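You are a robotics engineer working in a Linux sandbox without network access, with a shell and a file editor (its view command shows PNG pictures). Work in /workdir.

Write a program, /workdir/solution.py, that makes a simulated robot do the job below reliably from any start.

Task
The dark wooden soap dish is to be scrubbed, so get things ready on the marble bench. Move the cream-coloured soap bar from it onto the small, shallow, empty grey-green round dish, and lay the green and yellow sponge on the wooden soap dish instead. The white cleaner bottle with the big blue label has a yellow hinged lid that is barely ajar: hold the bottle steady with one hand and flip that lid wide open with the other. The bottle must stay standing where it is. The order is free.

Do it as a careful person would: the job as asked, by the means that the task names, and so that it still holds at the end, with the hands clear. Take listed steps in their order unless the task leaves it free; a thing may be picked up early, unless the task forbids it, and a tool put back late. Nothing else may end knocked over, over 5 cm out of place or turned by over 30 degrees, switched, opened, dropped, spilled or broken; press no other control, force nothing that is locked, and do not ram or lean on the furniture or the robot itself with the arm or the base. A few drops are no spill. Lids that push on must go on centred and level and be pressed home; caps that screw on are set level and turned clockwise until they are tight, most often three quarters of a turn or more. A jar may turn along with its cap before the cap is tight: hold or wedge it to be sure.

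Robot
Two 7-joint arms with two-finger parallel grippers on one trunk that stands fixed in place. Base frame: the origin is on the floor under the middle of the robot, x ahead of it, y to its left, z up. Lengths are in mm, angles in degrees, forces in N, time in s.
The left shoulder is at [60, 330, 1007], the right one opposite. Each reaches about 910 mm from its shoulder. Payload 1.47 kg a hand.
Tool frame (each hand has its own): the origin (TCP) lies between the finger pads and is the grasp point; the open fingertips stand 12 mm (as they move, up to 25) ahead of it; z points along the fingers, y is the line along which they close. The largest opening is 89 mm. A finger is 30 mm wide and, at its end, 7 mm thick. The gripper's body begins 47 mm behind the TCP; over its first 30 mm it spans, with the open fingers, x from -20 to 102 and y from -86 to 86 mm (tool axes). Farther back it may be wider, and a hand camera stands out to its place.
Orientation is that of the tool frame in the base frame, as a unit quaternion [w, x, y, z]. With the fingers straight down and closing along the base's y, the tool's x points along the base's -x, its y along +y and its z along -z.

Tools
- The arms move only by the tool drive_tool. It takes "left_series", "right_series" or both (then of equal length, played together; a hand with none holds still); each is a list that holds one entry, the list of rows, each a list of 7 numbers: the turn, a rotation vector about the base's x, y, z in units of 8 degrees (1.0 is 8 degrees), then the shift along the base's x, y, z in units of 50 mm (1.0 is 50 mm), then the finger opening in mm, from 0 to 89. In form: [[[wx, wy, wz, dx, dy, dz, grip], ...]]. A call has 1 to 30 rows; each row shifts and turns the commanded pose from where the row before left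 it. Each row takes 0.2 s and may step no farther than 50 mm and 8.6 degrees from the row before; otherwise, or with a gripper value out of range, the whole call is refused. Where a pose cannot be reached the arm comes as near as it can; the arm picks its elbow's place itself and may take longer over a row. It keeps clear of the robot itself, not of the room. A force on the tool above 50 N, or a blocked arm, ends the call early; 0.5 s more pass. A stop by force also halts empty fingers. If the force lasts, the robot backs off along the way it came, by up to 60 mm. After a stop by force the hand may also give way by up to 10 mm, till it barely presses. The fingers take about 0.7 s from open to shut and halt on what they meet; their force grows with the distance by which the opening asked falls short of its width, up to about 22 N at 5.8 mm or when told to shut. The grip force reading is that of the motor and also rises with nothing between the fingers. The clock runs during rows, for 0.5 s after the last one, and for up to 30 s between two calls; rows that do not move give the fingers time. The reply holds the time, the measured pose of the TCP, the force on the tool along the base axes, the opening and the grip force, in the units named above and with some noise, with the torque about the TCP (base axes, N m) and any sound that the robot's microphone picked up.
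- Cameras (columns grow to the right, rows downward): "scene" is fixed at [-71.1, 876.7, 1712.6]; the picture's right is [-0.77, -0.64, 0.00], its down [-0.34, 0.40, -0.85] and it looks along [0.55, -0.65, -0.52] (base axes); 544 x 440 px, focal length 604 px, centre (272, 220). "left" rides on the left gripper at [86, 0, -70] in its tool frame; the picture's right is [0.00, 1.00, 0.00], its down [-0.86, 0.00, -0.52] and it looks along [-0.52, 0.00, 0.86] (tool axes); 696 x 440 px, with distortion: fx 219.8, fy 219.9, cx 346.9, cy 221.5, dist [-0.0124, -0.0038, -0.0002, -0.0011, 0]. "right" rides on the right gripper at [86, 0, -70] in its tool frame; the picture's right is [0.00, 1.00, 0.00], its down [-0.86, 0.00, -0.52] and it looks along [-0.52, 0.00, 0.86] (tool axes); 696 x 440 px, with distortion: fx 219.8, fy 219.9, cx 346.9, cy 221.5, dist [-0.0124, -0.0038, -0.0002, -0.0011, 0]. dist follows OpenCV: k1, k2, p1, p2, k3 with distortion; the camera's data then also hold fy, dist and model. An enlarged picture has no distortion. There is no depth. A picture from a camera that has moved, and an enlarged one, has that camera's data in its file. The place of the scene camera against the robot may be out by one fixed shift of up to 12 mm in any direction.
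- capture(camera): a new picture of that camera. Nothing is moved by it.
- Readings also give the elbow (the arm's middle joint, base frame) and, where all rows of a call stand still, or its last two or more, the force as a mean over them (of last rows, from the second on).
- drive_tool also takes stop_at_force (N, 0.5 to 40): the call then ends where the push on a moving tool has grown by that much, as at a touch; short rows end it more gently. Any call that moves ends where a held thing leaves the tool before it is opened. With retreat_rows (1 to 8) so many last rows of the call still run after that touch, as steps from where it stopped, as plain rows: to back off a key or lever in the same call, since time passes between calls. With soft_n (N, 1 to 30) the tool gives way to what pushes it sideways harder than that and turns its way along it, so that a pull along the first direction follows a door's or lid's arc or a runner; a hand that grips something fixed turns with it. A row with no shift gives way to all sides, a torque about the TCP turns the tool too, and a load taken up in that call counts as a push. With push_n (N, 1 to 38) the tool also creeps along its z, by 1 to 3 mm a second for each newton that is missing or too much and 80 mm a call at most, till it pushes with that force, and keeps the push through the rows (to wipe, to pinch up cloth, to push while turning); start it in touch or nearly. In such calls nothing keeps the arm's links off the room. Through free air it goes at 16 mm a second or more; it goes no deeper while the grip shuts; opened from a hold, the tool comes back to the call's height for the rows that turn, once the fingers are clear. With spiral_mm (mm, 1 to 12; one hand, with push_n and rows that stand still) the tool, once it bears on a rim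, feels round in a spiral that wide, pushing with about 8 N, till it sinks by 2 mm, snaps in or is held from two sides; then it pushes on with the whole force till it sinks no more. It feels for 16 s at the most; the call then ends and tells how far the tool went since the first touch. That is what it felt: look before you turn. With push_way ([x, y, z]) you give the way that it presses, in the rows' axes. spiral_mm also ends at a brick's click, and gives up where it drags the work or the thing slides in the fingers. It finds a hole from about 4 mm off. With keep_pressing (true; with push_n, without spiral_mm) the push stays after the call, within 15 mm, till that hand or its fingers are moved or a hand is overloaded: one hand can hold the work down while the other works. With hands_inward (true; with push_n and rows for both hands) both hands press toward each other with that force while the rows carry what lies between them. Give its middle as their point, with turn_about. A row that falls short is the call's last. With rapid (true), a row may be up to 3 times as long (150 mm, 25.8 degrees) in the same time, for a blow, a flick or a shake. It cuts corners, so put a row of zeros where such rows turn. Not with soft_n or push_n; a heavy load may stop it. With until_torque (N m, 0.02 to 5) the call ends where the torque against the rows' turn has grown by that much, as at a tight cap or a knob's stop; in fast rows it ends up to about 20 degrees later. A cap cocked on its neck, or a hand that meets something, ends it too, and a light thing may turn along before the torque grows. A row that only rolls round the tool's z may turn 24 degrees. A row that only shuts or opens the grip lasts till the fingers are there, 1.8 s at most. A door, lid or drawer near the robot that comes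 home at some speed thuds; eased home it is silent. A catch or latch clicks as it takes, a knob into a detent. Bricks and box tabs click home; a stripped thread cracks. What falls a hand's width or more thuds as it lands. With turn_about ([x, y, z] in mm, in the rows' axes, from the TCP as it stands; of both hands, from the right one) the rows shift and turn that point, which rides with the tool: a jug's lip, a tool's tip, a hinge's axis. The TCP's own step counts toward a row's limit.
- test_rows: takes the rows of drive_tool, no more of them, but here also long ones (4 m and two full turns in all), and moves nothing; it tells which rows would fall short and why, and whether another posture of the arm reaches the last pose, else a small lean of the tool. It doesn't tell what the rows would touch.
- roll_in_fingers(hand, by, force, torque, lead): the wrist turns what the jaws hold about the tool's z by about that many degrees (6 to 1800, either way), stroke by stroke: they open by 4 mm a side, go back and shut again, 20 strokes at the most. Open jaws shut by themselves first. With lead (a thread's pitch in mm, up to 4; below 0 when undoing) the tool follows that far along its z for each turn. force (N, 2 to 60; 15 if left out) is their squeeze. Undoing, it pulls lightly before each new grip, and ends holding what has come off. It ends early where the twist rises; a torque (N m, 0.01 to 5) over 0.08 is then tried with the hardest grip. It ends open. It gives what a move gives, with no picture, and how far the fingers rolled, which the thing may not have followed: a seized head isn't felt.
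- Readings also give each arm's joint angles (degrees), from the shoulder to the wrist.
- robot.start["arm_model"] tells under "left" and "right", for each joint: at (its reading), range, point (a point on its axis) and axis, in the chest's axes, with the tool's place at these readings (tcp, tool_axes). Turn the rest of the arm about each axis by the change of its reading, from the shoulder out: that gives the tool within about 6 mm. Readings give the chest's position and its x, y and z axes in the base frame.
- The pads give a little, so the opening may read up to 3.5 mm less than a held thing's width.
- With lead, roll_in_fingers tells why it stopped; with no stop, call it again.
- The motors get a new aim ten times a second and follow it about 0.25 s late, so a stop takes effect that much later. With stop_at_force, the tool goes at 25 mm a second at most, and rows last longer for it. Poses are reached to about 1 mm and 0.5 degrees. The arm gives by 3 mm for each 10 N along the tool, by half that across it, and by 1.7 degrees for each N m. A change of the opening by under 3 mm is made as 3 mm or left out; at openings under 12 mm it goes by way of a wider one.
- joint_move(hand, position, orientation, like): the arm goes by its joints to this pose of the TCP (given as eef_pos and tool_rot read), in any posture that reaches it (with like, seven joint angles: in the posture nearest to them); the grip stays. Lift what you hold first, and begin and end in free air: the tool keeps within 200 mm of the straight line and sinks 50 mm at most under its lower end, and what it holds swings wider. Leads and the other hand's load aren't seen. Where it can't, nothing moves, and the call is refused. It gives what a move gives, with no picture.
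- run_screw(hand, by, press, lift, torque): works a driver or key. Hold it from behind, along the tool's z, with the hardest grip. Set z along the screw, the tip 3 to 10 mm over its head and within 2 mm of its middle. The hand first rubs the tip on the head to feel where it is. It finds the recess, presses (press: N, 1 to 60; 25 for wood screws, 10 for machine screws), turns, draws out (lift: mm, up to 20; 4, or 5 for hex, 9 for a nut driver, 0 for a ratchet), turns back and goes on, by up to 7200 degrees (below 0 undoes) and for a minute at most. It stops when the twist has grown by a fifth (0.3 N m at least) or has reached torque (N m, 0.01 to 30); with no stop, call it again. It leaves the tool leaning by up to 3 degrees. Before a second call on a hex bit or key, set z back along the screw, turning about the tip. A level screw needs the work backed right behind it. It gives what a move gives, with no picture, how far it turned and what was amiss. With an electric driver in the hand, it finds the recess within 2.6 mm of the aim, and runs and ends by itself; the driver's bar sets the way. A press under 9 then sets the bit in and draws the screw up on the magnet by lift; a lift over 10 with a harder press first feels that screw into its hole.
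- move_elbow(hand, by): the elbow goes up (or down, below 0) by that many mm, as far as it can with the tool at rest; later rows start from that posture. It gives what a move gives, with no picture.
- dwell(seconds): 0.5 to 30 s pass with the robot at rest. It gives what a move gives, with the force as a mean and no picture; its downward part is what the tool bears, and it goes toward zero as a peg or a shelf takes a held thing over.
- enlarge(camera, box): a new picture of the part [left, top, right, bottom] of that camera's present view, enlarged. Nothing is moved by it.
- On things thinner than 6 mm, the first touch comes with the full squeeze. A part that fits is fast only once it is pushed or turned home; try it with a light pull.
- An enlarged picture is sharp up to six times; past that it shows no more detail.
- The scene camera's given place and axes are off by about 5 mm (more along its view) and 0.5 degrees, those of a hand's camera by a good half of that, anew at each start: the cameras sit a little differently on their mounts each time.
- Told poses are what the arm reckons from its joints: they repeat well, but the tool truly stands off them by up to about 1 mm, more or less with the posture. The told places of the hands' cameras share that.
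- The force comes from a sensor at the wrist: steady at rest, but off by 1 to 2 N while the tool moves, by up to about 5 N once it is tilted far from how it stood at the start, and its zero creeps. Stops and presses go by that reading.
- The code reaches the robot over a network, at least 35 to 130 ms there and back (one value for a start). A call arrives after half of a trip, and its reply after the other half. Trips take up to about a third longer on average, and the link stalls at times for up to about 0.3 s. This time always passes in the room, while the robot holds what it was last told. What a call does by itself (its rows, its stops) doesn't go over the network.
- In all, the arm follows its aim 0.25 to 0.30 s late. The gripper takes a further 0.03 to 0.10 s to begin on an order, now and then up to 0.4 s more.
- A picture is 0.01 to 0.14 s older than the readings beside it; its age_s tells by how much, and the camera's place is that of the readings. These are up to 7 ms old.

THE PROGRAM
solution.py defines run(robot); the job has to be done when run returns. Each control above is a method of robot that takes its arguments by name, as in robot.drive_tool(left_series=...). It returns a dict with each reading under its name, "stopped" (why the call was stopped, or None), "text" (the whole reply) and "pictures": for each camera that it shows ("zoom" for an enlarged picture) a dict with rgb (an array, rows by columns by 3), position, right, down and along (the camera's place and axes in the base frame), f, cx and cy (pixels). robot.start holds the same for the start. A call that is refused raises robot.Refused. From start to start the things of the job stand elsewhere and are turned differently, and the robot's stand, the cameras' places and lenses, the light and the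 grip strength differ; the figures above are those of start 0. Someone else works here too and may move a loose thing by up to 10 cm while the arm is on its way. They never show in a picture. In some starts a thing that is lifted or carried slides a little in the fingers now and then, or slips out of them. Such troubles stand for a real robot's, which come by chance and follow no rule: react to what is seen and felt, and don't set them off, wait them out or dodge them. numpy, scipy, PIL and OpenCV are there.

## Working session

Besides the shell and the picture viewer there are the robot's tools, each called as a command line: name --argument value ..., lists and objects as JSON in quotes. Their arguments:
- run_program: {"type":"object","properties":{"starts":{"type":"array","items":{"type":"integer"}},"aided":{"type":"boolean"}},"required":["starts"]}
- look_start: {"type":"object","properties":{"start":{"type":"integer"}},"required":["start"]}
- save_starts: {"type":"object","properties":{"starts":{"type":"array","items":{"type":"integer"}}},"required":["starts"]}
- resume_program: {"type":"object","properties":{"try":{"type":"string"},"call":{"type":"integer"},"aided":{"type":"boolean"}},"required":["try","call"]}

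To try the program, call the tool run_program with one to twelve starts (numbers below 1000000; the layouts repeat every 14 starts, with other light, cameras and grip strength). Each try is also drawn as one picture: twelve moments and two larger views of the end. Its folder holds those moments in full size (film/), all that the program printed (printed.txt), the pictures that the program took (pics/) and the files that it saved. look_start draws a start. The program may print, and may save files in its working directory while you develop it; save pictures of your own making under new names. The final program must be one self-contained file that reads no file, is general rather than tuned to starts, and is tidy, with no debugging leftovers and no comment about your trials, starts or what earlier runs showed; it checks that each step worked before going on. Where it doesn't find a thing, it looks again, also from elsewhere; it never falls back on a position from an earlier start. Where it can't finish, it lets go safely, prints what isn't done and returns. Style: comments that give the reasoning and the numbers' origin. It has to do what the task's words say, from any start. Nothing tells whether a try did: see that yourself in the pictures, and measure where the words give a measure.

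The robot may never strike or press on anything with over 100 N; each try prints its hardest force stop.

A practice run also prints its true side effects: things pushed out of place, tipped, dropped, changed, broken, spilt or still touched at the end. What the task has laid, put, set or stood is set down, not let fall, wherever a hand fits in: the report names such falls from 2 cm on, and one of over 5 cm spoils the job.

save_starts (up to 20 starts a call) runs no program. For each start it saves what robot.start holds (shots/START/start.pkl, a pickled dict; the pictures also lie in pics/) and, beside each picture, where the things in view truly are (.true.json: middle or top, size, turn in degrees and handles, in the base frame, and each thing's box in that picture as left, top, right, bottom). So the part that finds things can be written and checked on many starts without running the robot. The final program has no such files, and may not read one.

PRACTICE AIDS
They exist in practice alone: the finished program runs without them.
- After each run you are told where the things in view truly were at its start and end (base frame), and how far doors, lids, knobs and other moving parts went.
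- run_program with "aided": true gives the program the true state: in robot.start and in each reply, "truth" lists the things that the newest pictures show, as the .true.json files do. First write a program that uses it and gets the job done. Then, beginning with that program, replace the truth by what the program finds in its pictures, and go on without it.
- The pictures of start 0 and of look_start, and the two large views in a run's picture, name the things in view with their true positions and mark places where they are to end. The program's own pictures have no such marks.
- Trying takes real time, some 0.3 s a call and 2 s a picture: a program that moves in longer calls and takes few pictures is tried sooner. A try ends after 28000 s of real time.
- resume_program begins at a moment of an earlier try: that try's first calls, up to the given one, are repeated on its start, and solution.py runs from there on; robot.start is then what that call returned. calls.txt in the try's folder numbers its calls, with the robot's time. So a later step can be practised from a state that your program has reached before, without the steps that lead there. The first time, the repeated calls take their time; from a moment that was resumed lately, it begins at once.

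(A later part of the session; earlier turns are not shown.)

run_program --starts '[210,211,212,213,214,215,216,217,218,219,220,221]'

```text
start 210: the program ran to its end; ended at 241 s after 167 calls; force stops 0; side effects: none; picture: runs/035_start210/film.png
truly, at the start (base frame, mm): soap bar middle [630.0, -200.0, 862.0], turned 0.0 degrees; trinket dish middle [760.0, -220.0, 850.0], turned 0.0 degrees; sponge middle [652.0, 312.0, 856.0]; soap dish middle [630.0, -200.0, 845.0], turned 0.0 degrees; cream cleaner middle [665.0, 6.0, 943.0], turned -136.0 degrees; cream cleaner flip lid middle [667.0, 4.0, 1057.0], turned to 20.0 degrees (shut 0.0, open 150.0)
truly, at the end (base frame, mm): soap bar middle [761.0, -218.0, 877.0], turned -18.0 degrees; trinket dish middle [760.0, -220.0, 850.0], turned 0.0 degrees; sponge middle [629.0, -199.0, 861.0]; soap dish middle [630.0, -200.0, 845.0], turned 0.0 degrees; cream cleaner middle [666.0, 5.0, 943.0], turned -137.0 degrees; cream cleaner flip lid middle [693.0, -23.0, 1054.0], turned to 150.0 degrees (shut 0.0, open 150.0)
truly, parts that move: cream cleaner flip lid turns from 0 (shut) to 150 (open) degrees: 20 at the start, 19.9 to 150 on the way, 150 at the end; lighter trigger slides from 0 (shut) to 5 (open) mm: -0 at the start, -0 to -0 on the way, -0 at the end; dial turns from 0 (shut) to 355 (open) degrees: 0 at the start, 0 to 0 on the way, 0 at the end; brush button slides from 0 (shut) to 2 (open) mm: -0 at the start, -0 to -0 on the way, -0 at the end; top middle drawer slides from 0 (shut) to 380 (open) mm: 0 at the start, 0 to 0 on the way, 0 at the end; top right drawer slides from 0 (shut) to 380 (open) mm: 0 at the start, 0 to 0 on the way, 0 at the end; top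 left drawer slides from 0 (shut) to 380 (open) mm: 0 at the start, 0 to 0 on the way, 0 at the end
Done: the soap and the sponge are in place and the lid is wide open.

start 211: the program ran to its end; ended at 232 s after 156 calls; force stops 0; side effects: none; picture: runs/035_start211/film.png
truly, at the start (base frame, mm): soap bar middle [680.0, -200.0, 862.0], turned 0.0 degrees; trinket dish middle [817.0, -279.0, 850.0], turned -10.0 degrees; sponge middle [671.0, 310.0, 856.0]; soap dish middle [680.0, -200.0, 845.0], turned 0.0 degrees; cream cleaner middle [702.0, 47.0, 943.0], turned -85.0 degrees; cream cleaner flip lid middle [704.0, 47.0, 1057.0], turned to 20.0 degrees (shut 0.0, open 150.0)
truly, at the end (base frame, mm): soap bar middle [818.0, -276.0, 877.0], turned -35.0 degrees; trinket dish middle [817.0, -279.0, 850.0], turned -10.0 degrees; sponge middle [680.0, -198.0, 863.0]; soap dish middle [680.0, -200.0, 845.0], turned 0.0 degrees; cream cleaner middle [702.0, 47.0, 943.0], turned -85.0 degrees; cream cleaner flip lid middle [741.0, 51.0, 1054.0], turned to 150.0 degrees (shut 0.0, open 150.0)
truly, parts that move: cream cleaner flip lid turns from 0 (shut) to 150 (open) degrees: 20 at the start, 19.9 to 150 on the way, 150 at the end; brush button slides from 0 (shut) to 2 (open) mm: -0 at the start, -0 to -0 on the way, -0 at the end; dial turns from 0 (shut) to 355 (open) degrees: 0 at the start, 0 to 0 on the way, 0 at the end; top middle drawer slides from 0 (shut) to 380 (open) mm: 0 at the start, 0 to 0 on the way, 0 at the end; top right drawer slides from 0 (shut) to 380 (open) mm: 0 at the start, 0 to 0 on the way, 0 at the end; steamer switch slides from 0 (shut) to 12 (open) mm: 0 at the start, 0 to 0 on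 the way, 0 at the end; lighter trigger slides from 0 (shut) to 5 (open) mm: -0 at the start, -0 to -0 on the way, -0 at the end; top left drawer slides from 0 (shut) to 380 (open) mm: 0 at the start, 0 to 0 on the way, 0 at the end
Done: the soap and the sponge are in place and the lid is wide open.

start 212: the program ran to its end; ended at 168 s after 129 calls; force stops 0; side effects: none; picture: runs/035_start212/film.png
truly, at the start (base frame, mm): soap bar middle [630.0, -150.0, 862.0], turned 0.0 degrees; trinket dish middle [790.0, -220.0, 850.0], turned 61.0 degrees; sponge middle [564.0, 215.0, 856.0]; soap dish middle [630.0, -150.0, 845.0], turned 0.0 degrees; cream cleaner middle [759.0, 141.0, 943.0], turned -74.0 degrees; cream cleaner flip lid middle [761.0, 142.0, 1057.0], turned to 20.0 degrees (shut 0.0, open 150.0)
truly, at the end (base frame, mm): soap bar middle [793.0, -218.0, 877.0], turned -41.0 degrees; trinket dish middle [790.0, -220.0, 850.0], turned 61.0 degrees; sponge middle [633.0, -148.0, 863.0]; soap dish middle [630.0, -150.0, 845.0], turned 0.0 degrees; cream cleaner middle [759.0, 140.0, 943.0], turned -74.0 degrees; cream cleaner flip lid middle [797.0, 151.0, 1054.0], turned to 147.7 degrees (shut 0.0, open 150.0)
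truly, parts that move: cream cleaner flip lid turns from 0 (shut) to 150 (open) degrees: 20 at the start, 19.9 to 147.7 on the way, 147.7 at the end; dial turns from 0 (shut) to 355 (open) degrees: 0 at the start, 0 to 0 on the way, 0 at the end; brush button slides from 0 (shut) to 2 (open) mm: -0 at the start, -0 to -0 on the way, -0 at the end; top middle drawer slides from 0 (shut) to 380 (open) mm: 0 at the start, 0 to 0 on the way, 0 at the end; top right drawer slides from 0 (shut) to 380 (open) mm: 0 at the start, 0 to 0 on the way, 0 at the end; steamer switch slides from 0 (shut) to 12 (open) mm: 0 at the start, 0 to 0 on the way, 0 at the end; top left drawer slides from 0 (shut) to 380 (open) mm: 0 at the start, 0 to 0 on the way, 0 at the end; lighter trigger slides from 0 (shut) to 5 (open) mm: -0 at the start, -0 to -0 on the way, -0 at the end
Done: the soap and the sponge are in place and the lid is wide open.

start 213: the program ran to its end; ended at 261 s after 165 calls; force stops 0; side effects: none; picture: runs/035_start213/film.png
truly, at the start (base frame, mm): soap bar middle [630.0, -250.0, 862.0], turned 0.0 degrees; trinket dish middle [782.0, -317.0, 850.0], turned 29.0 degrees; sponge middle [641.0, 232.0, 856.0]; soap dish middle [630.0, -250.0, 845.0], turned 0.0 degrees; cream cleaner middle [626.0, -2.0, 943.0], turned 42.0 degrees; cream cleaner flip lid middle [625.0, 0.0, 1057.0], turned to 20.0 degrees (shut 0.0, open 150.0)
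truly, at the end (base frame, mm): soap bar middle [785.0, -314.0, 877.0], turned -48.0 degrees; trinket dish middle [782.0, -317.0, 850.0], turned 29.0 degrees; sponge middle [632.0, -247.0, 863.0]; soap dish middle [630.0, -250.0, 845.0], turned 0.0 degrees; cream cleaner middle [627.0, -2.0, 943.0], turned 41.0 degrees; cream cleaner flip lid middle [601.0, 27.0, 1054.0], turned to 150.0 degrees (shut 0.0, open 150.0)
truly, parts that move: cream cleaner flip lid turns from 0 (shut) to 150 (open) degrees: 20 at the start, 19.9 to 150 on the way, 150 at the end; lighter trigger slides from 0 (shut) to 5 (open) mm: -0 at the start, -0 to -0 on the way, -0 at the end; brush button slides from 0 (shut) to 2 (open) mm: -0 at the start, -0 to -0 on the way, -0 at the end; dial turns from 0 (shut) to 355 (open) degrees: 0 at the start, 0 to 0 on the way, 0 at the end; top middle drawer slides from 0 (shut) to 380 (open) mm: 0 at the start, 0 to 0 on the way, 0 at the end; top right drawer slides from 0 (shut) to 380 (open) mm: 0 at the start, 0 to 0 on the way, 0 at the end; top left drawer slides from 0 (shut) to 380 (open) mm: 0 at the start, 0 to 0 on the way, 0 at the end
Done: the soap and the sponge are in place and the lid is wide open.

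start 214: the program ran to its end; ended at 237 s after 156 calls; force stops 0; side effects: none; picture: runs/035_start214/film.png
truly, at the start (base frame, mm): soap bar middle [630.0, -200.0, 862.0], turned 0.0 degrees; trinket dish middle [760.0, -220.0, 850.0], turned 0.0 degrees; sponge middle [799.0, 246.0, 856.0]; soap dish middle [630.0, -200.0, 845.0], turned 0.0 degrees; cream cleaner middle [568.0, 111.0, 943.0], turned -9.0 degrees; cream cleaner flip lid middle [568.0, 113.0, 1057.0], turned to 20.0 degrees (shut 0.0, open 150.0)
truly, at the end (base frame, mm): soap bar middle [760.0, -219.0, 877.0], turned -43.0 degrees; trinket dish middle [760.0, -220.0, 850.0], turned 0.0 degrees; sponge middle [630.0, -200.0, 861.0]; soap dish middle [630.0, -200.0, 845.0], turned 0.0 degrees; cream cleaner middle [568.0, 111.0, 943.0], turned -9.0 degrees; cream cleaner flip lid middle [574.0, 150.0, 1054.0], turned to 150.0 degrees (shut 0.0, open 150.0)
truly, parts that move: cream cleaner flip lid turns from 0 (shut) to 150 (open) degrees: 20 at the start, 19.9 to 150 on the way, 150 at the end; dial turns from 0 (shut) to 355 (open) degrees: 0 at the start, 0 to 0 on the way, 0 at the end; brush button slides from 0 (shut) to 2 (open) mm: -0 at the start, -0 to -0 on the way, -0 at the end; top middle drawer slides from 0 (shut) to 380 (open) mm: 0 at the start, 0 to 0 on the way, 0 at the end; top right drawer slides from 0 (shut) to 380 (open) mm: 0 at the start, 0 to 0 on the way, 0 at the end; lighter trigger slides from 0 (shut) to 5 (open) mm: -0 at the start, -0 to -0 on the way, -0 at the end; top left drawer slides from 0 (shut) to 380 (open) mm: 0 at the start, 0 to 0 on the way, 0 at the end
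Done: the soap and the sponge are in place and the lid is wide open.

start 215: the program ran to its end; ended at 230 s after 159 calls; force stops 0; side effects: none; picture: runs/035_start215/film.png
truly, at the start (base frame, mm): soap bar middle [630.0, -200.0, 862.0], turned 0.0 degrees; trinket dish middle [819.0, -274.0, 850.0], turned 119.0 degrees; sponge middle [598.0, 82.0, 856.0]; soap dish middle [630.0, -200.0, 845.0], turned 0.0 degrees; cream cleaner middle [695.0, -80.0, 943.0], turned 71.0 degrees; cream cleaner flip lid middle [693.0, -79.0, 1057.0], turned to 20.0 degrees (shut 0.0, open 150.0)
truly, at the end (base frame, mm): soap bar middle [825.0, -271.0, 877.0], turned -70.0 degrees; trinket dish middle [819.0, -274.0, 850.0], turned 119.0 degrees; sponge middle [627.0, -198.0, 861.0]; soap dish middle [627.0, -198.0, 845.0], turned 0.0 degrees; cream cleaner middle [695.0, -80.0, 943.0], turned 71.0 degrees; cream cleaner flip lid middle [657.0, -67.0, 1054.0], turned to 150.0 degrees (shut 0.0, open 150.0)
truly, parts that move: cream cleaner flip lid turns from 0 (shut) to 150 (open) degrees: 20 at the start, 19.9 to 150 on the way, 150 at the end; dial turns from 0 (shut) to 355 (open) degrees: 0 at the start, 0 to 0 on the way, 0 at the end; brush button slides from 0 (shut) to 2 (open) mm: -0 at the start, -0 to -0 on the way, -0 at the end; top middle drawer slides from 0 (shut) to 380 (open) mm: 0 at the start, 0 to 0 on the way, 0 at the end; top right drawer slides from 0 (shut) to 380 (open) mm: 0 at the start, 0 to 0 on the way, 0 at the end; steamer switch slides from 0 (shut) to 12 (open) mm: 0 at the start, 0 to 0 on the way, 0 at the end; top left drawer slides from 0 (shut) to 380 (open) mm: 0 at the start, 0 to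 0 on the way, 0 at the end; lighter trigger slides from 0 (shut) to 5 (open) mm: -0 at the start, -0 to -0 on the way, -0 at the end
Looking again: the right hand did not finish its move (stopped in row 6 (right hand): the held thing left the tool; the commanded pose is now the measured one)
Done: the soap and the sponge are in place and the lid is wide open.

start 216: the program ran to its end; ended at 182 s after 140 calls; force stops 0; side effects: none; picture: runs/035_start216/film.png
truly, at the start (base frame, mm): soap bar middle [630.0, 0.0, 862.0], turned 0.0 degrees; trinket dish middle [779.0, -80.0, 850.0], turned 175.0 degrees; sponge middle [600.0, 246.0, 856.0]; soap dish middle [630.0, 0.0, 845.0], turned 0.0 degrees; cream cleaner middle [680.0, 149.0, 943.0], turned -83.0 degrees; cream cleaner flip lid middle [682.0, 149.0, 1057.0], turned to 20.0 degrees (shut 0.0, open 150.0)
truly, at the end (base frame, mm): soap bar middle [778.0, -80.0, 877.0], turned -43.0 degrees; trinket dish middle [779.0, -80.0, 850.0], turned 175.0 degrees; sponge middle [631.0, 2.0, 863.0]; soap dish middle [630.0, 0.0, 845.0], turned 0.0 degrees; cream cleaner middle [680.0, 149.0, 943.0], turned -83.0 degrees; cream cleaner flip lid middle [719.0, 154.0, 1054.0], turned to 149.9 degrees (shut 0.0, open 150.0)
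truly, parts that move: cream cleaner flip lid turns from 0 (shut) to 150 (open) degrees: 20 at the start, 19.9 to 149.9 on the way, 149.9 at the end; dial turns from 0 (shut) to 355 (open) degrees: 0 at the start, 0 to 0 on the way, 0 at the end; brush button slides from 0 (shut) to 2 (open) mm: -0 at the start, -0 to -0 on the way, -0 at the end; top right drawer slides from 0 (shut) to 380 (open) mm: 0 at the start, 0 to 0 on the way, 0 at the end; top middle drawer slides from 0 (shut) to 380 (open) mm: 0 at the start, 0 to 0 on the way, 0 at the end; steamer switch slides from 0 (shut) to 12 (open) mm: 0 at the start, 0 to 0 on the way, 0 at the end; second middle drawer slides from 0 (shut) to 380 (open) mm: 0 at the start, 0 to 0 on the way, 0 at the end; lighter trigger slides from 0 (shut) to 5 (open) mm: -0 at the start, -0 to -0 on the way, -0 at the end
Done: the soap and the sponge are in place and the lid is wide open.

start 217: the program ran to its end; ended at 170 s after 128 calls; force stops 0; side effects: none; picture: runs/035_start217/film.png
truly, at the start (base frame, mm): soap bar middle [630.0, -200.0, 862.0], turned 0.0 degrees; trinket dish middle [761.0, -261.0, 850.0], turned 84.0 degrees; sponge middle [584.0, 247.0, 856.0]; soap dish middle [630.0, -200.0, 845.0], turned 0.0 degrees; cream cleaner middle [771.0, 13.0, 943.0], turned -64.0 degrees; cream cleaner flip lid middle [773.0, 14.0, 1057.0], turned to 20.0 degrees (shut 0.0, open 150.0)
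truly, at the end (base frame, mm): soap bar middle [759.0, -258.0, 877.0], turned -67.0 degrees; trinket dish middle [761.0, -261.0, 850.0], turned 84.0 degrees; sponge middle [630.0, -199.0, 861.0]; soap dish middle [630.0, -200.0, 845.0], turned 0.0 degrees; cream cleaner middle [771.0, 13.0, 943.0], turned -64.0 degrees; cream cleaner flip lid middle [807.0, 31.0, 1054.0], turned to 148.8 degrees (shut 0.0, open 150.0)
truly, parts that move: cream cleaner flip lid turns from 0 (shut) to 150 (open) degrees: 20 at the start, 19.9 to 148.8 on the way, 148.8 at the end; dial turns from 0 (shut) to 355 (open) degrees: 0 at the start, 0 to 0 on the way, 0 at the end; brush button slides from 0 (shut) to 2 (open) mm: -0 at the start, -0 to -0 on the way, -0 at the end; top middle drawer slides from 0 (shut) to 380 (open) mm: 0 at the start, 0 to 0 on the way, 0 at the end; top right drawer slides from 0 (shut) to 380 (open) mm: 0 at the start, 0 to 0 on the way, 0 at the end; top left drawer slides from 0 (shut) to 380 (open) mm: 0 at the start, 0 to 0 on the way, 0 at the end; lighter trigger slides from 0 (shut) to 5 (open) mm: -0 at the start, -0 to -0 on the way, -0 at the end
Done: the soap and the sponge are in place and the lid is wide open.

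start 218: the program ran to its end; ended at 252 s after 161 calls; force stops 0; side effects: none; picture: runs/035_start218/film.png
truly, at the start (base frame, mm): soap bar middle [630.0, -200.0, 862.0], turned 0.0 degrees; trinket dish middle [786.0, -260.0, 850.0], turned 41.0 degrees; sponge middle [605.0, 267.0, 856.0]; soap dish middle [630.0, -200.0, 845.0], turned 0.0 degrees; cream cleaner middle [625.0, 16.0, 943.0], turned -58.0 degrees; cream cleaner flip lid middle [627.0, 17.0, 1057.0], turned to 20.0 degrees (shut 0.0, open 150.0)
truly, at the end (base frame, mm): soap bar middle [786.0, -257.0, 877.0], turned -56.0 degrees; trinket dish middle [786.0, -260.0, 850.0], turned 41.0 degrees; sponge middle [632.0, -198.0, 863.0]; soap dish middle [630.0, -200.0, 845.0], turned 0.0 degrees; cream cleaner middle [626.0, 17.0, 943.0], turned -59.0 degrees; cream cleaner flip lid middle [660.0, 37.0, 1054.0], turned to 150.0 degrees (shut 0.0, open 150.0)
truly, parts that move: cream cleaner flip lid turns from 0 (shut) to 150 (open) degrees: 20 at the start, 19.9 to 150 on the way, 150 at the end; dial turns from 0 (shut) to 355 (open) degrees: 0 at the start, 0 to 0 on the way, 0 at the end; brush button slides from 0 (shut) to 2 (open) mm: -0 at the start, -0 to -0 on the way, -0 at the end; top middle drawer slides from 0 (shut) to 380 (open) mm: 0 at the start, 0 to 0 on the way, 0 at the end; top right drawer slides from 0 (shut) to 380 (open) mm: 0 at the start, 0 to 0 on the way, 0 at the end; lighter trigger slides from 0 (shut) to 5 (open) mm: -0 at the start, -0 to -0 on the way, -0 at the end; top left drawer slides from 0 (shut) to 380 (open) mm: 0 at the start, 0 to 0 on the way, 0 at the end
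Done: the soap and the sponge are in place and the lid is wide open.

start 219: the program ran to its end; ended at 201 s after 135 calls; force stops 0; side effects: none; picture: runs/035_start219/film.png
truly, at the start (base frame, mm): soap bar middle [630.0, -150.0, 862.0], turned 0.0 degrees; trinket dish middle [807.0, -216.0, 850.0], turned -103.0 degrees; sponge middle [692.0, 352.0, 856.0]; soap dish middle [630.0, -150.0, 845.0], turned 0.0 degrees; cream cleaner middle [641.0, 188.0, 943.0], turned -31.0 degrees; cream cleaner flip lid middle [642.0, 190.0, 1057.0], turned to 20.0 degrees (shut 0.0, open 150.0)
truly, at the end (base frame, mm): soap bar middle [809.0, -215.0, 877.0], turned 65.0 degrees; trinket dish middle [807.0, -216.0, 850.0], turned -103.0 degrees; sponge middle [630.0, -149.0, 861.0]; soap dish middle [630.0, -150.0, 845.0], turned 0.0 degrees; cream cleaner middle [641.0, 188.0, 943.0], turned -31.0 degrees; cream cleaner flip lid middle [661.0, 222.0, 1054.0], turned to 150.0 degrees (shut 0.0, open 150.0)
truly, parts that move: cream cleaner flip lid turns from 0 (shut) to 150 (open) degrees: 20 at the start, 19.9 to 150 on the way, 150 at the end; dial turns from 0 (shut) to 355 (open) degrees: 0 at the start, 0 to 0 on the way, 0 at the end; brush button slides from 0 (shut) to 2 (open) mm: -0 at the start, -0 to -0 on the way, -0 at the end; top middle drawer slides from 0 (shut) to 380 (open) mm: 0 at the start, 0 to 0 on the way, 0 at the end; top right drawer slides from 0 (shut) to 380 (open) mm: 0 at the start, 0 to 0 on the way, 0 at the end; lighter trigger slides from 0 (shut) to 5 (open) mm: -0 at the start, -0 to -0 on the way, -0 at the end; top left drawer slides from 0 (shut) to 380 (open) mm: 0 at the start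, 0 to 0 on the way, 0 at the end
Done: the soap and the sponge are in place and the lid is wide open.

start 220: the program ran to its end; ended at 242 s after 160 calls; force stops 0; side effects: none; picture: runs/035_start220/film.png
truly, at the start (base frame, mm): soap bar middle [680.0, -250.0, 862.0], turned 0.0 degrees; trinket dish middle [810.0, -270.0, 850.0], turned 0.0 degrees; sponge middle [635.0, 58.0, 856.0]; soap dish middle [680.0, -250.0, 845.0], turned 0.0 degrees; cream cleaner middle [661.0, -122.0, 943.0], turned -150.0 degrees; cream cleaner flip lid middle [662.0, -124.0, 1057.0], turned to 20.0 degrees (shut 0.0, open 150.0)
truly, at the end (base frame, mm): soap bar middle [813.0, -267.0, 877.0], turned -35.0 degrees; trinket dish middle [810.0, -270.0, 850.0], turned 0.0 degrees; sponge middle [683.0, -243.0, 865.0]; soap dish middle [680.0, -250.0, 845.0], turned 0.0 degrees; cream cleaner middle [661.0, -122.0, 943.0], turned -150.0 degrees; cream cleaner flip lid middle [681.0, -156.0, 1054.0], turned to 150.0 degrees (shut 0.0, open 150.0)
truly, parts that move: cream cleaner flip lid turns from 0 (shut) to 150 (open) degrees: 20 at the start, 19.9 to 150 on the way, 150 at the end; brush button slides from 0 (shut) to 2 (open) mm: -0 at the start, -0 to -0 on the way, -0 at the end; dial turns from 0 (shut) to 355 (open) degrees: 0 at the start, 0 to 0 on the way, 0 at the end; top middle drawer slides from 0 (shut) to 380 (open) mm: 0 at the start, 0 to 0 on the way, 0 at the end; top right drawer slides from 0 (shut) to 380 (open) mm: 0 at the start, 0 to 0 on the way, 0 at the end; lighter trigger slides from 0 (shut) to 5 (open) mm: -0 at the start, -0 to -0 on the way, -0 at the end; top left drawer slides from 0 (shut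) to 380 (open) mm: 0 at the start, 0 to 0 on the way, 0 at the end
Done: the soap and the sponge are in place and the lid is wide open.

start 221: the program ran to its end; ended at 192 s after 135 calls; force stops 0; side effects: none; picture: runs/035_start221/film.png
truly, at the start (base frame, mm): soap bar middle [630.0, -200.0, 862.0], turned 0.0 degrees; trinket dish middle [822.0, -271.0, 850.0], turned -101.0 degrees; sponge middle [674.0, 55.0, 856.0]; soap dish middle [630.0, -200.0, 845.0], turned 0.0 degrees; cream cleaner middle [691.0, -73.0, 943.0], turned 62.0 degrees; cream cleaner flip lid middle [689.0, -72.0, 1057.0], turned to 20.0 degrees (shut 0.0, open 150.0)
truly, at the end (base frame, mm): soap bar middle [823.0, -269.0, 877.0], turned -74.0 degrees; trinket dish middle [822.0, -271.0, 850.0], turned -101.0 degrees; sponge middle [629.0, -193.0, 864.0]; soap dish middle [629.0, -200.0, 845.0], turned 0.0 degrees; cream cleaner middle [691.0, -73.0, 943.0], turned 62.0 degrees; cream cleaner flip lid middle [656.0, -54.0, 1054.0], turned to 150.0 degrees (shut 0.0, open 150.0)
truly, parts that move: cream cleaner flip lid turns from 0 (shut) to 150 (open) degrees: 20 at the start, 19.9 to 150 on the way, 150 at the end; dial turns from 0 (shut) to 355 (open) degrees: 0 at the start, 0 to 0 on the way, 0 at the end; brush button slides from 0 (shut) to 2 (open) mm: -0 at the start, -0 to -0 on the way, -0 at the end; top middle drawer slides from 0 (shut) to 380 (open) mm: 0 at the start, 0 to 0 on the way, 0 at the end; top right drawer slides from 0 (shut) to 380 (open) mm: 0 at the start, 0 to 0 on the way, 0 at the end; second middle drawer slides from 0 (shut) to 380 (open) mm: 0 at the start, 0 to 0 on the way, 0 at the end
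Done: the soap and the sponge are in place and the lid is wide open.
```

View /workdir/runs/035_start220/film.png

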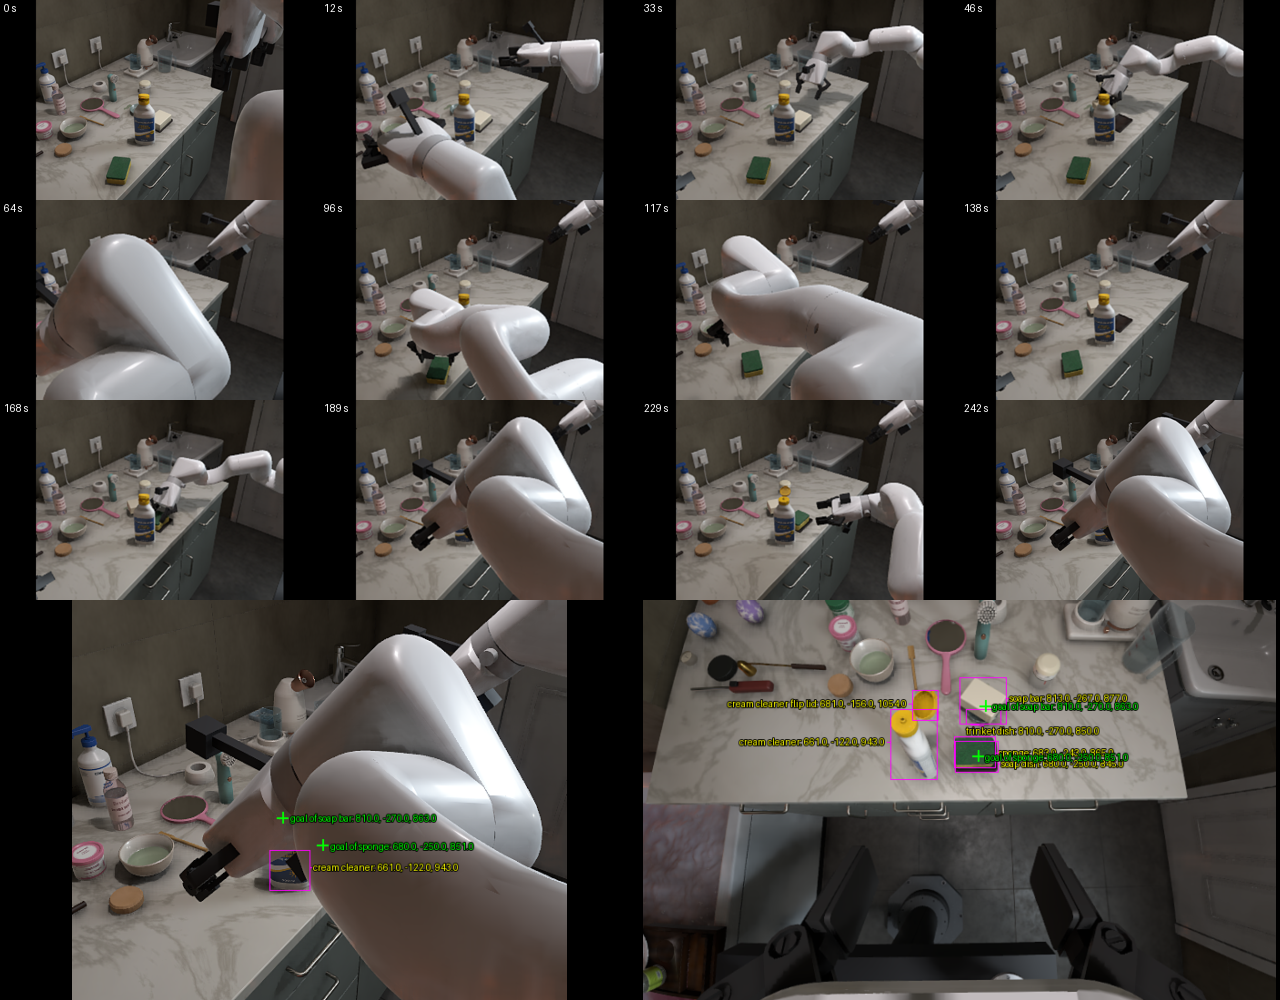

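View /workdir/runs/035_start215/film.png

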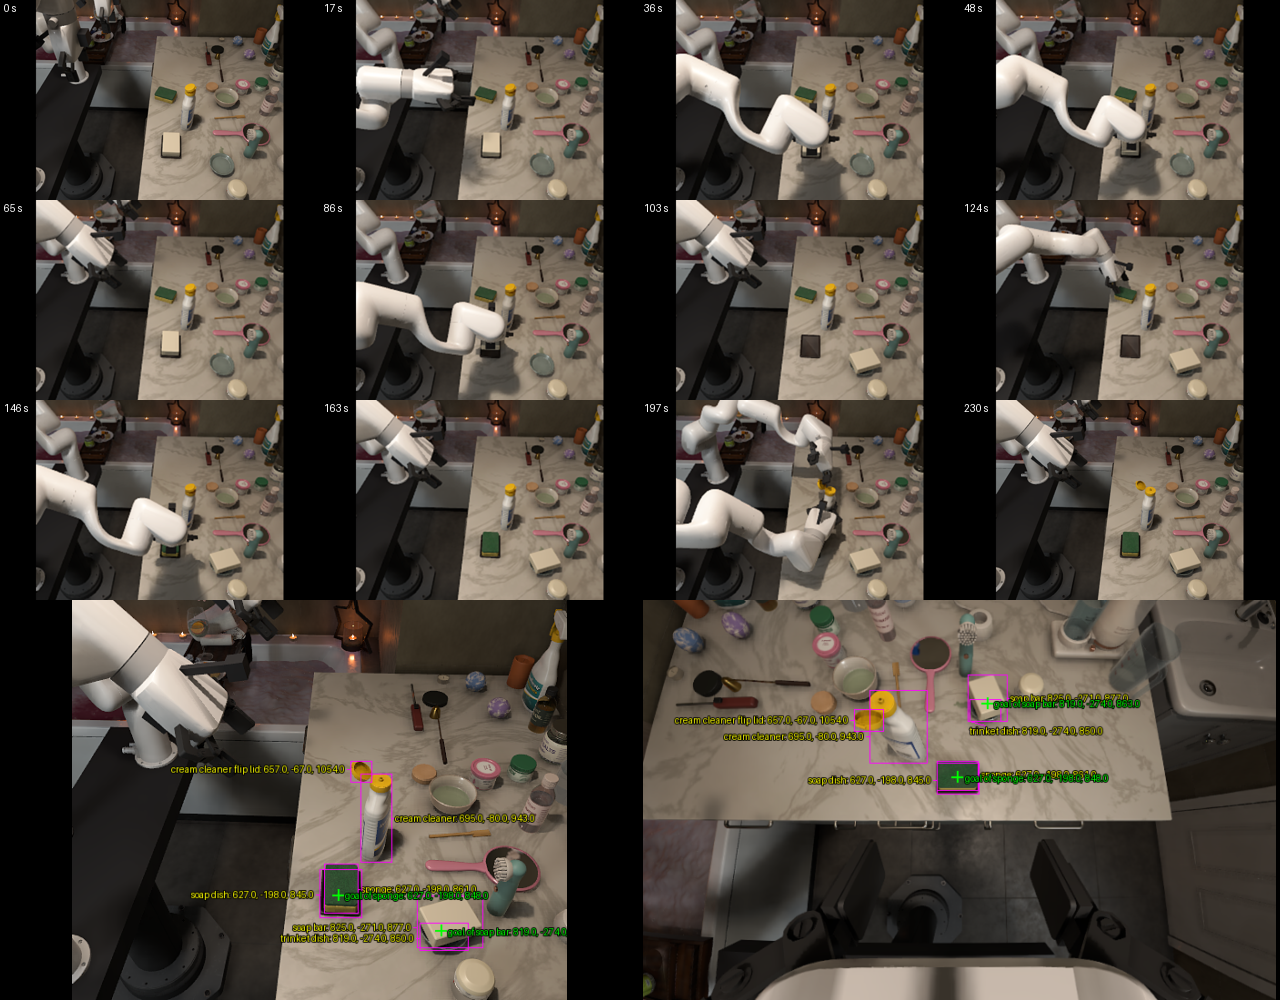

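```bash
cd /workdir && ls runs/035_start220 runs/035_start220/film; ls runs/035_start220/pics | grep png | tr '\n' ' '; cut -c1-200 runs/035_start215/calls.txt | sed -n 25,60p
```

```text
runs/035_start220:
calls.txt
film
film.png
pics
printed.txt
solution.py

runs/035_start220/film:
00_0s.png
01_12s.png
02_33s.png
03_46s.png
04_64s.png
05_96s.png
06_117s.png
07_138s.png
08_168s.png
09_189s.png
10_229s.png
11_242s.png
000_left.png 000_right.png 000_scene.png 006_left.png 012_right.png 018_left.png 019_right.png 020_zoom.png 021_zoom.png 022_zoom.png 023_zoom.png 031_zoom.png 033_zoom.png 041_zoom.png 042_zoom.png 044_zoom.png 045_zoom.png 050_zoom.png 051_zoom.png 061_left.png 062_right.png 063_zoom.png 064_zoom.png 065_zoom.png 066_zoom.png 072_zoom.png 075_zoom.png 087_zoom.png 088_zoom.png 095_left.png 096_right.png 097_zoom.png 098_zoom.png 099_zoom.png 101_zoom.png 107_zoom.png 110_zoom.png 117_zoom.png 118_zoom.png 120_zoom.png 121_zoom.png 126_zoom.png 127_zoom.png 136_left.png 137_right.png 138_zoom.png 139_zoom.png 140_zoom.png 141_zoom.png 142_zoom.png 143_zoom.png 150_zoom.png 151_zoom.png 153_zoom.png 154_zoom.png 160_zoom.png 178_left.png 179_right.png 180_zoom.png 181_zoom.png 182_zoom.png 184_zoom.png 185_zoom.png 186_zoom.png 25 36.0 s joint_move
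26 36.1 s enlarge
27 39.8 s drive_tool
28 39.9 s enlarge
29 42.9 s drive_tool
30 44.5 s drive_tool
31 46.5 s drive_tool
32 48.0 s drive_tool
33 51.6 s drive_tool
34 53.5 s joint_move
35 55.1 s joint_move
36 56.6 s joint_move
37 58.2 s joint_move
38 59.7 s joint_move
39 61.1 s joint_move
40 61.3 s capture
41 61.5 s capture
42 61.6 s enlarge
43 61.8 s enlarge
44 65.4 s enlarge
45 65.6 s enlarge
46 69.2 s joint_move
47 71.1 s joint_move
48 72.8 s joint_move
49 74.3 s joint_move
50 75.8 s joint_move
51 75.9 s enlarge
52 79.6 s drive_tool
53 79.7 s enlarge
54 82.6 s drive_tool
55 84.3 s drive_tool
56 86.2 s drive_tool
57 87.9 s drive_tool
58 89.4 s drive_tool
59 89.5 s enlarge
60 89.7 s enlarge
```

```bash
cd /workdir && cat runs/0{15,17,18,20,23,24,33,35}_*/printed.txt | grep -i "looking again\|not done" | sed 's/row [0-9]*//; s/left\|right//g' | cut -c1-120 | sort | uniq -c | sort -rn; ls -d runs/0{15,17,18,20,23,24,33,35}_* | wc -l
```

```text
     24 Looking again: test drop
      9 Looking again: there is no clear way for the sponge
      9 Looking again: the dish has been moved
      5 Looking again: there is no clear way for the soap
      5 Looking again: the tray has been moved
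      5 Looking again: the  hand ended 5 mm short (out of reach)
      4 Not done: the sponge is not on the wooden soap dish
      3 Looking again: the  hand ended 1 mm short (stopped in  ( hand): the held thing  the tool; the commanded pose is now the 
      2 Looking again: the sponge slipped out
      2 Looking again: the sponge has been moved
      2 Looking again: the  hand ended 0 mm short (stopped in  ( hand): the held thing  the tool; the commanded pose is now the 
      1 Not done: the soap is not on the round dish
      1 Looking again: the soap has been moved
      1 Looking again: the fingers missed the sponge
      1 Looking again: the  hand ended 6 mm short (out of reach)
      1 Looking again: the  hand did not finish its move (stopped in  ( hand): the held thing  the tool; the commanded pose is n
83
```

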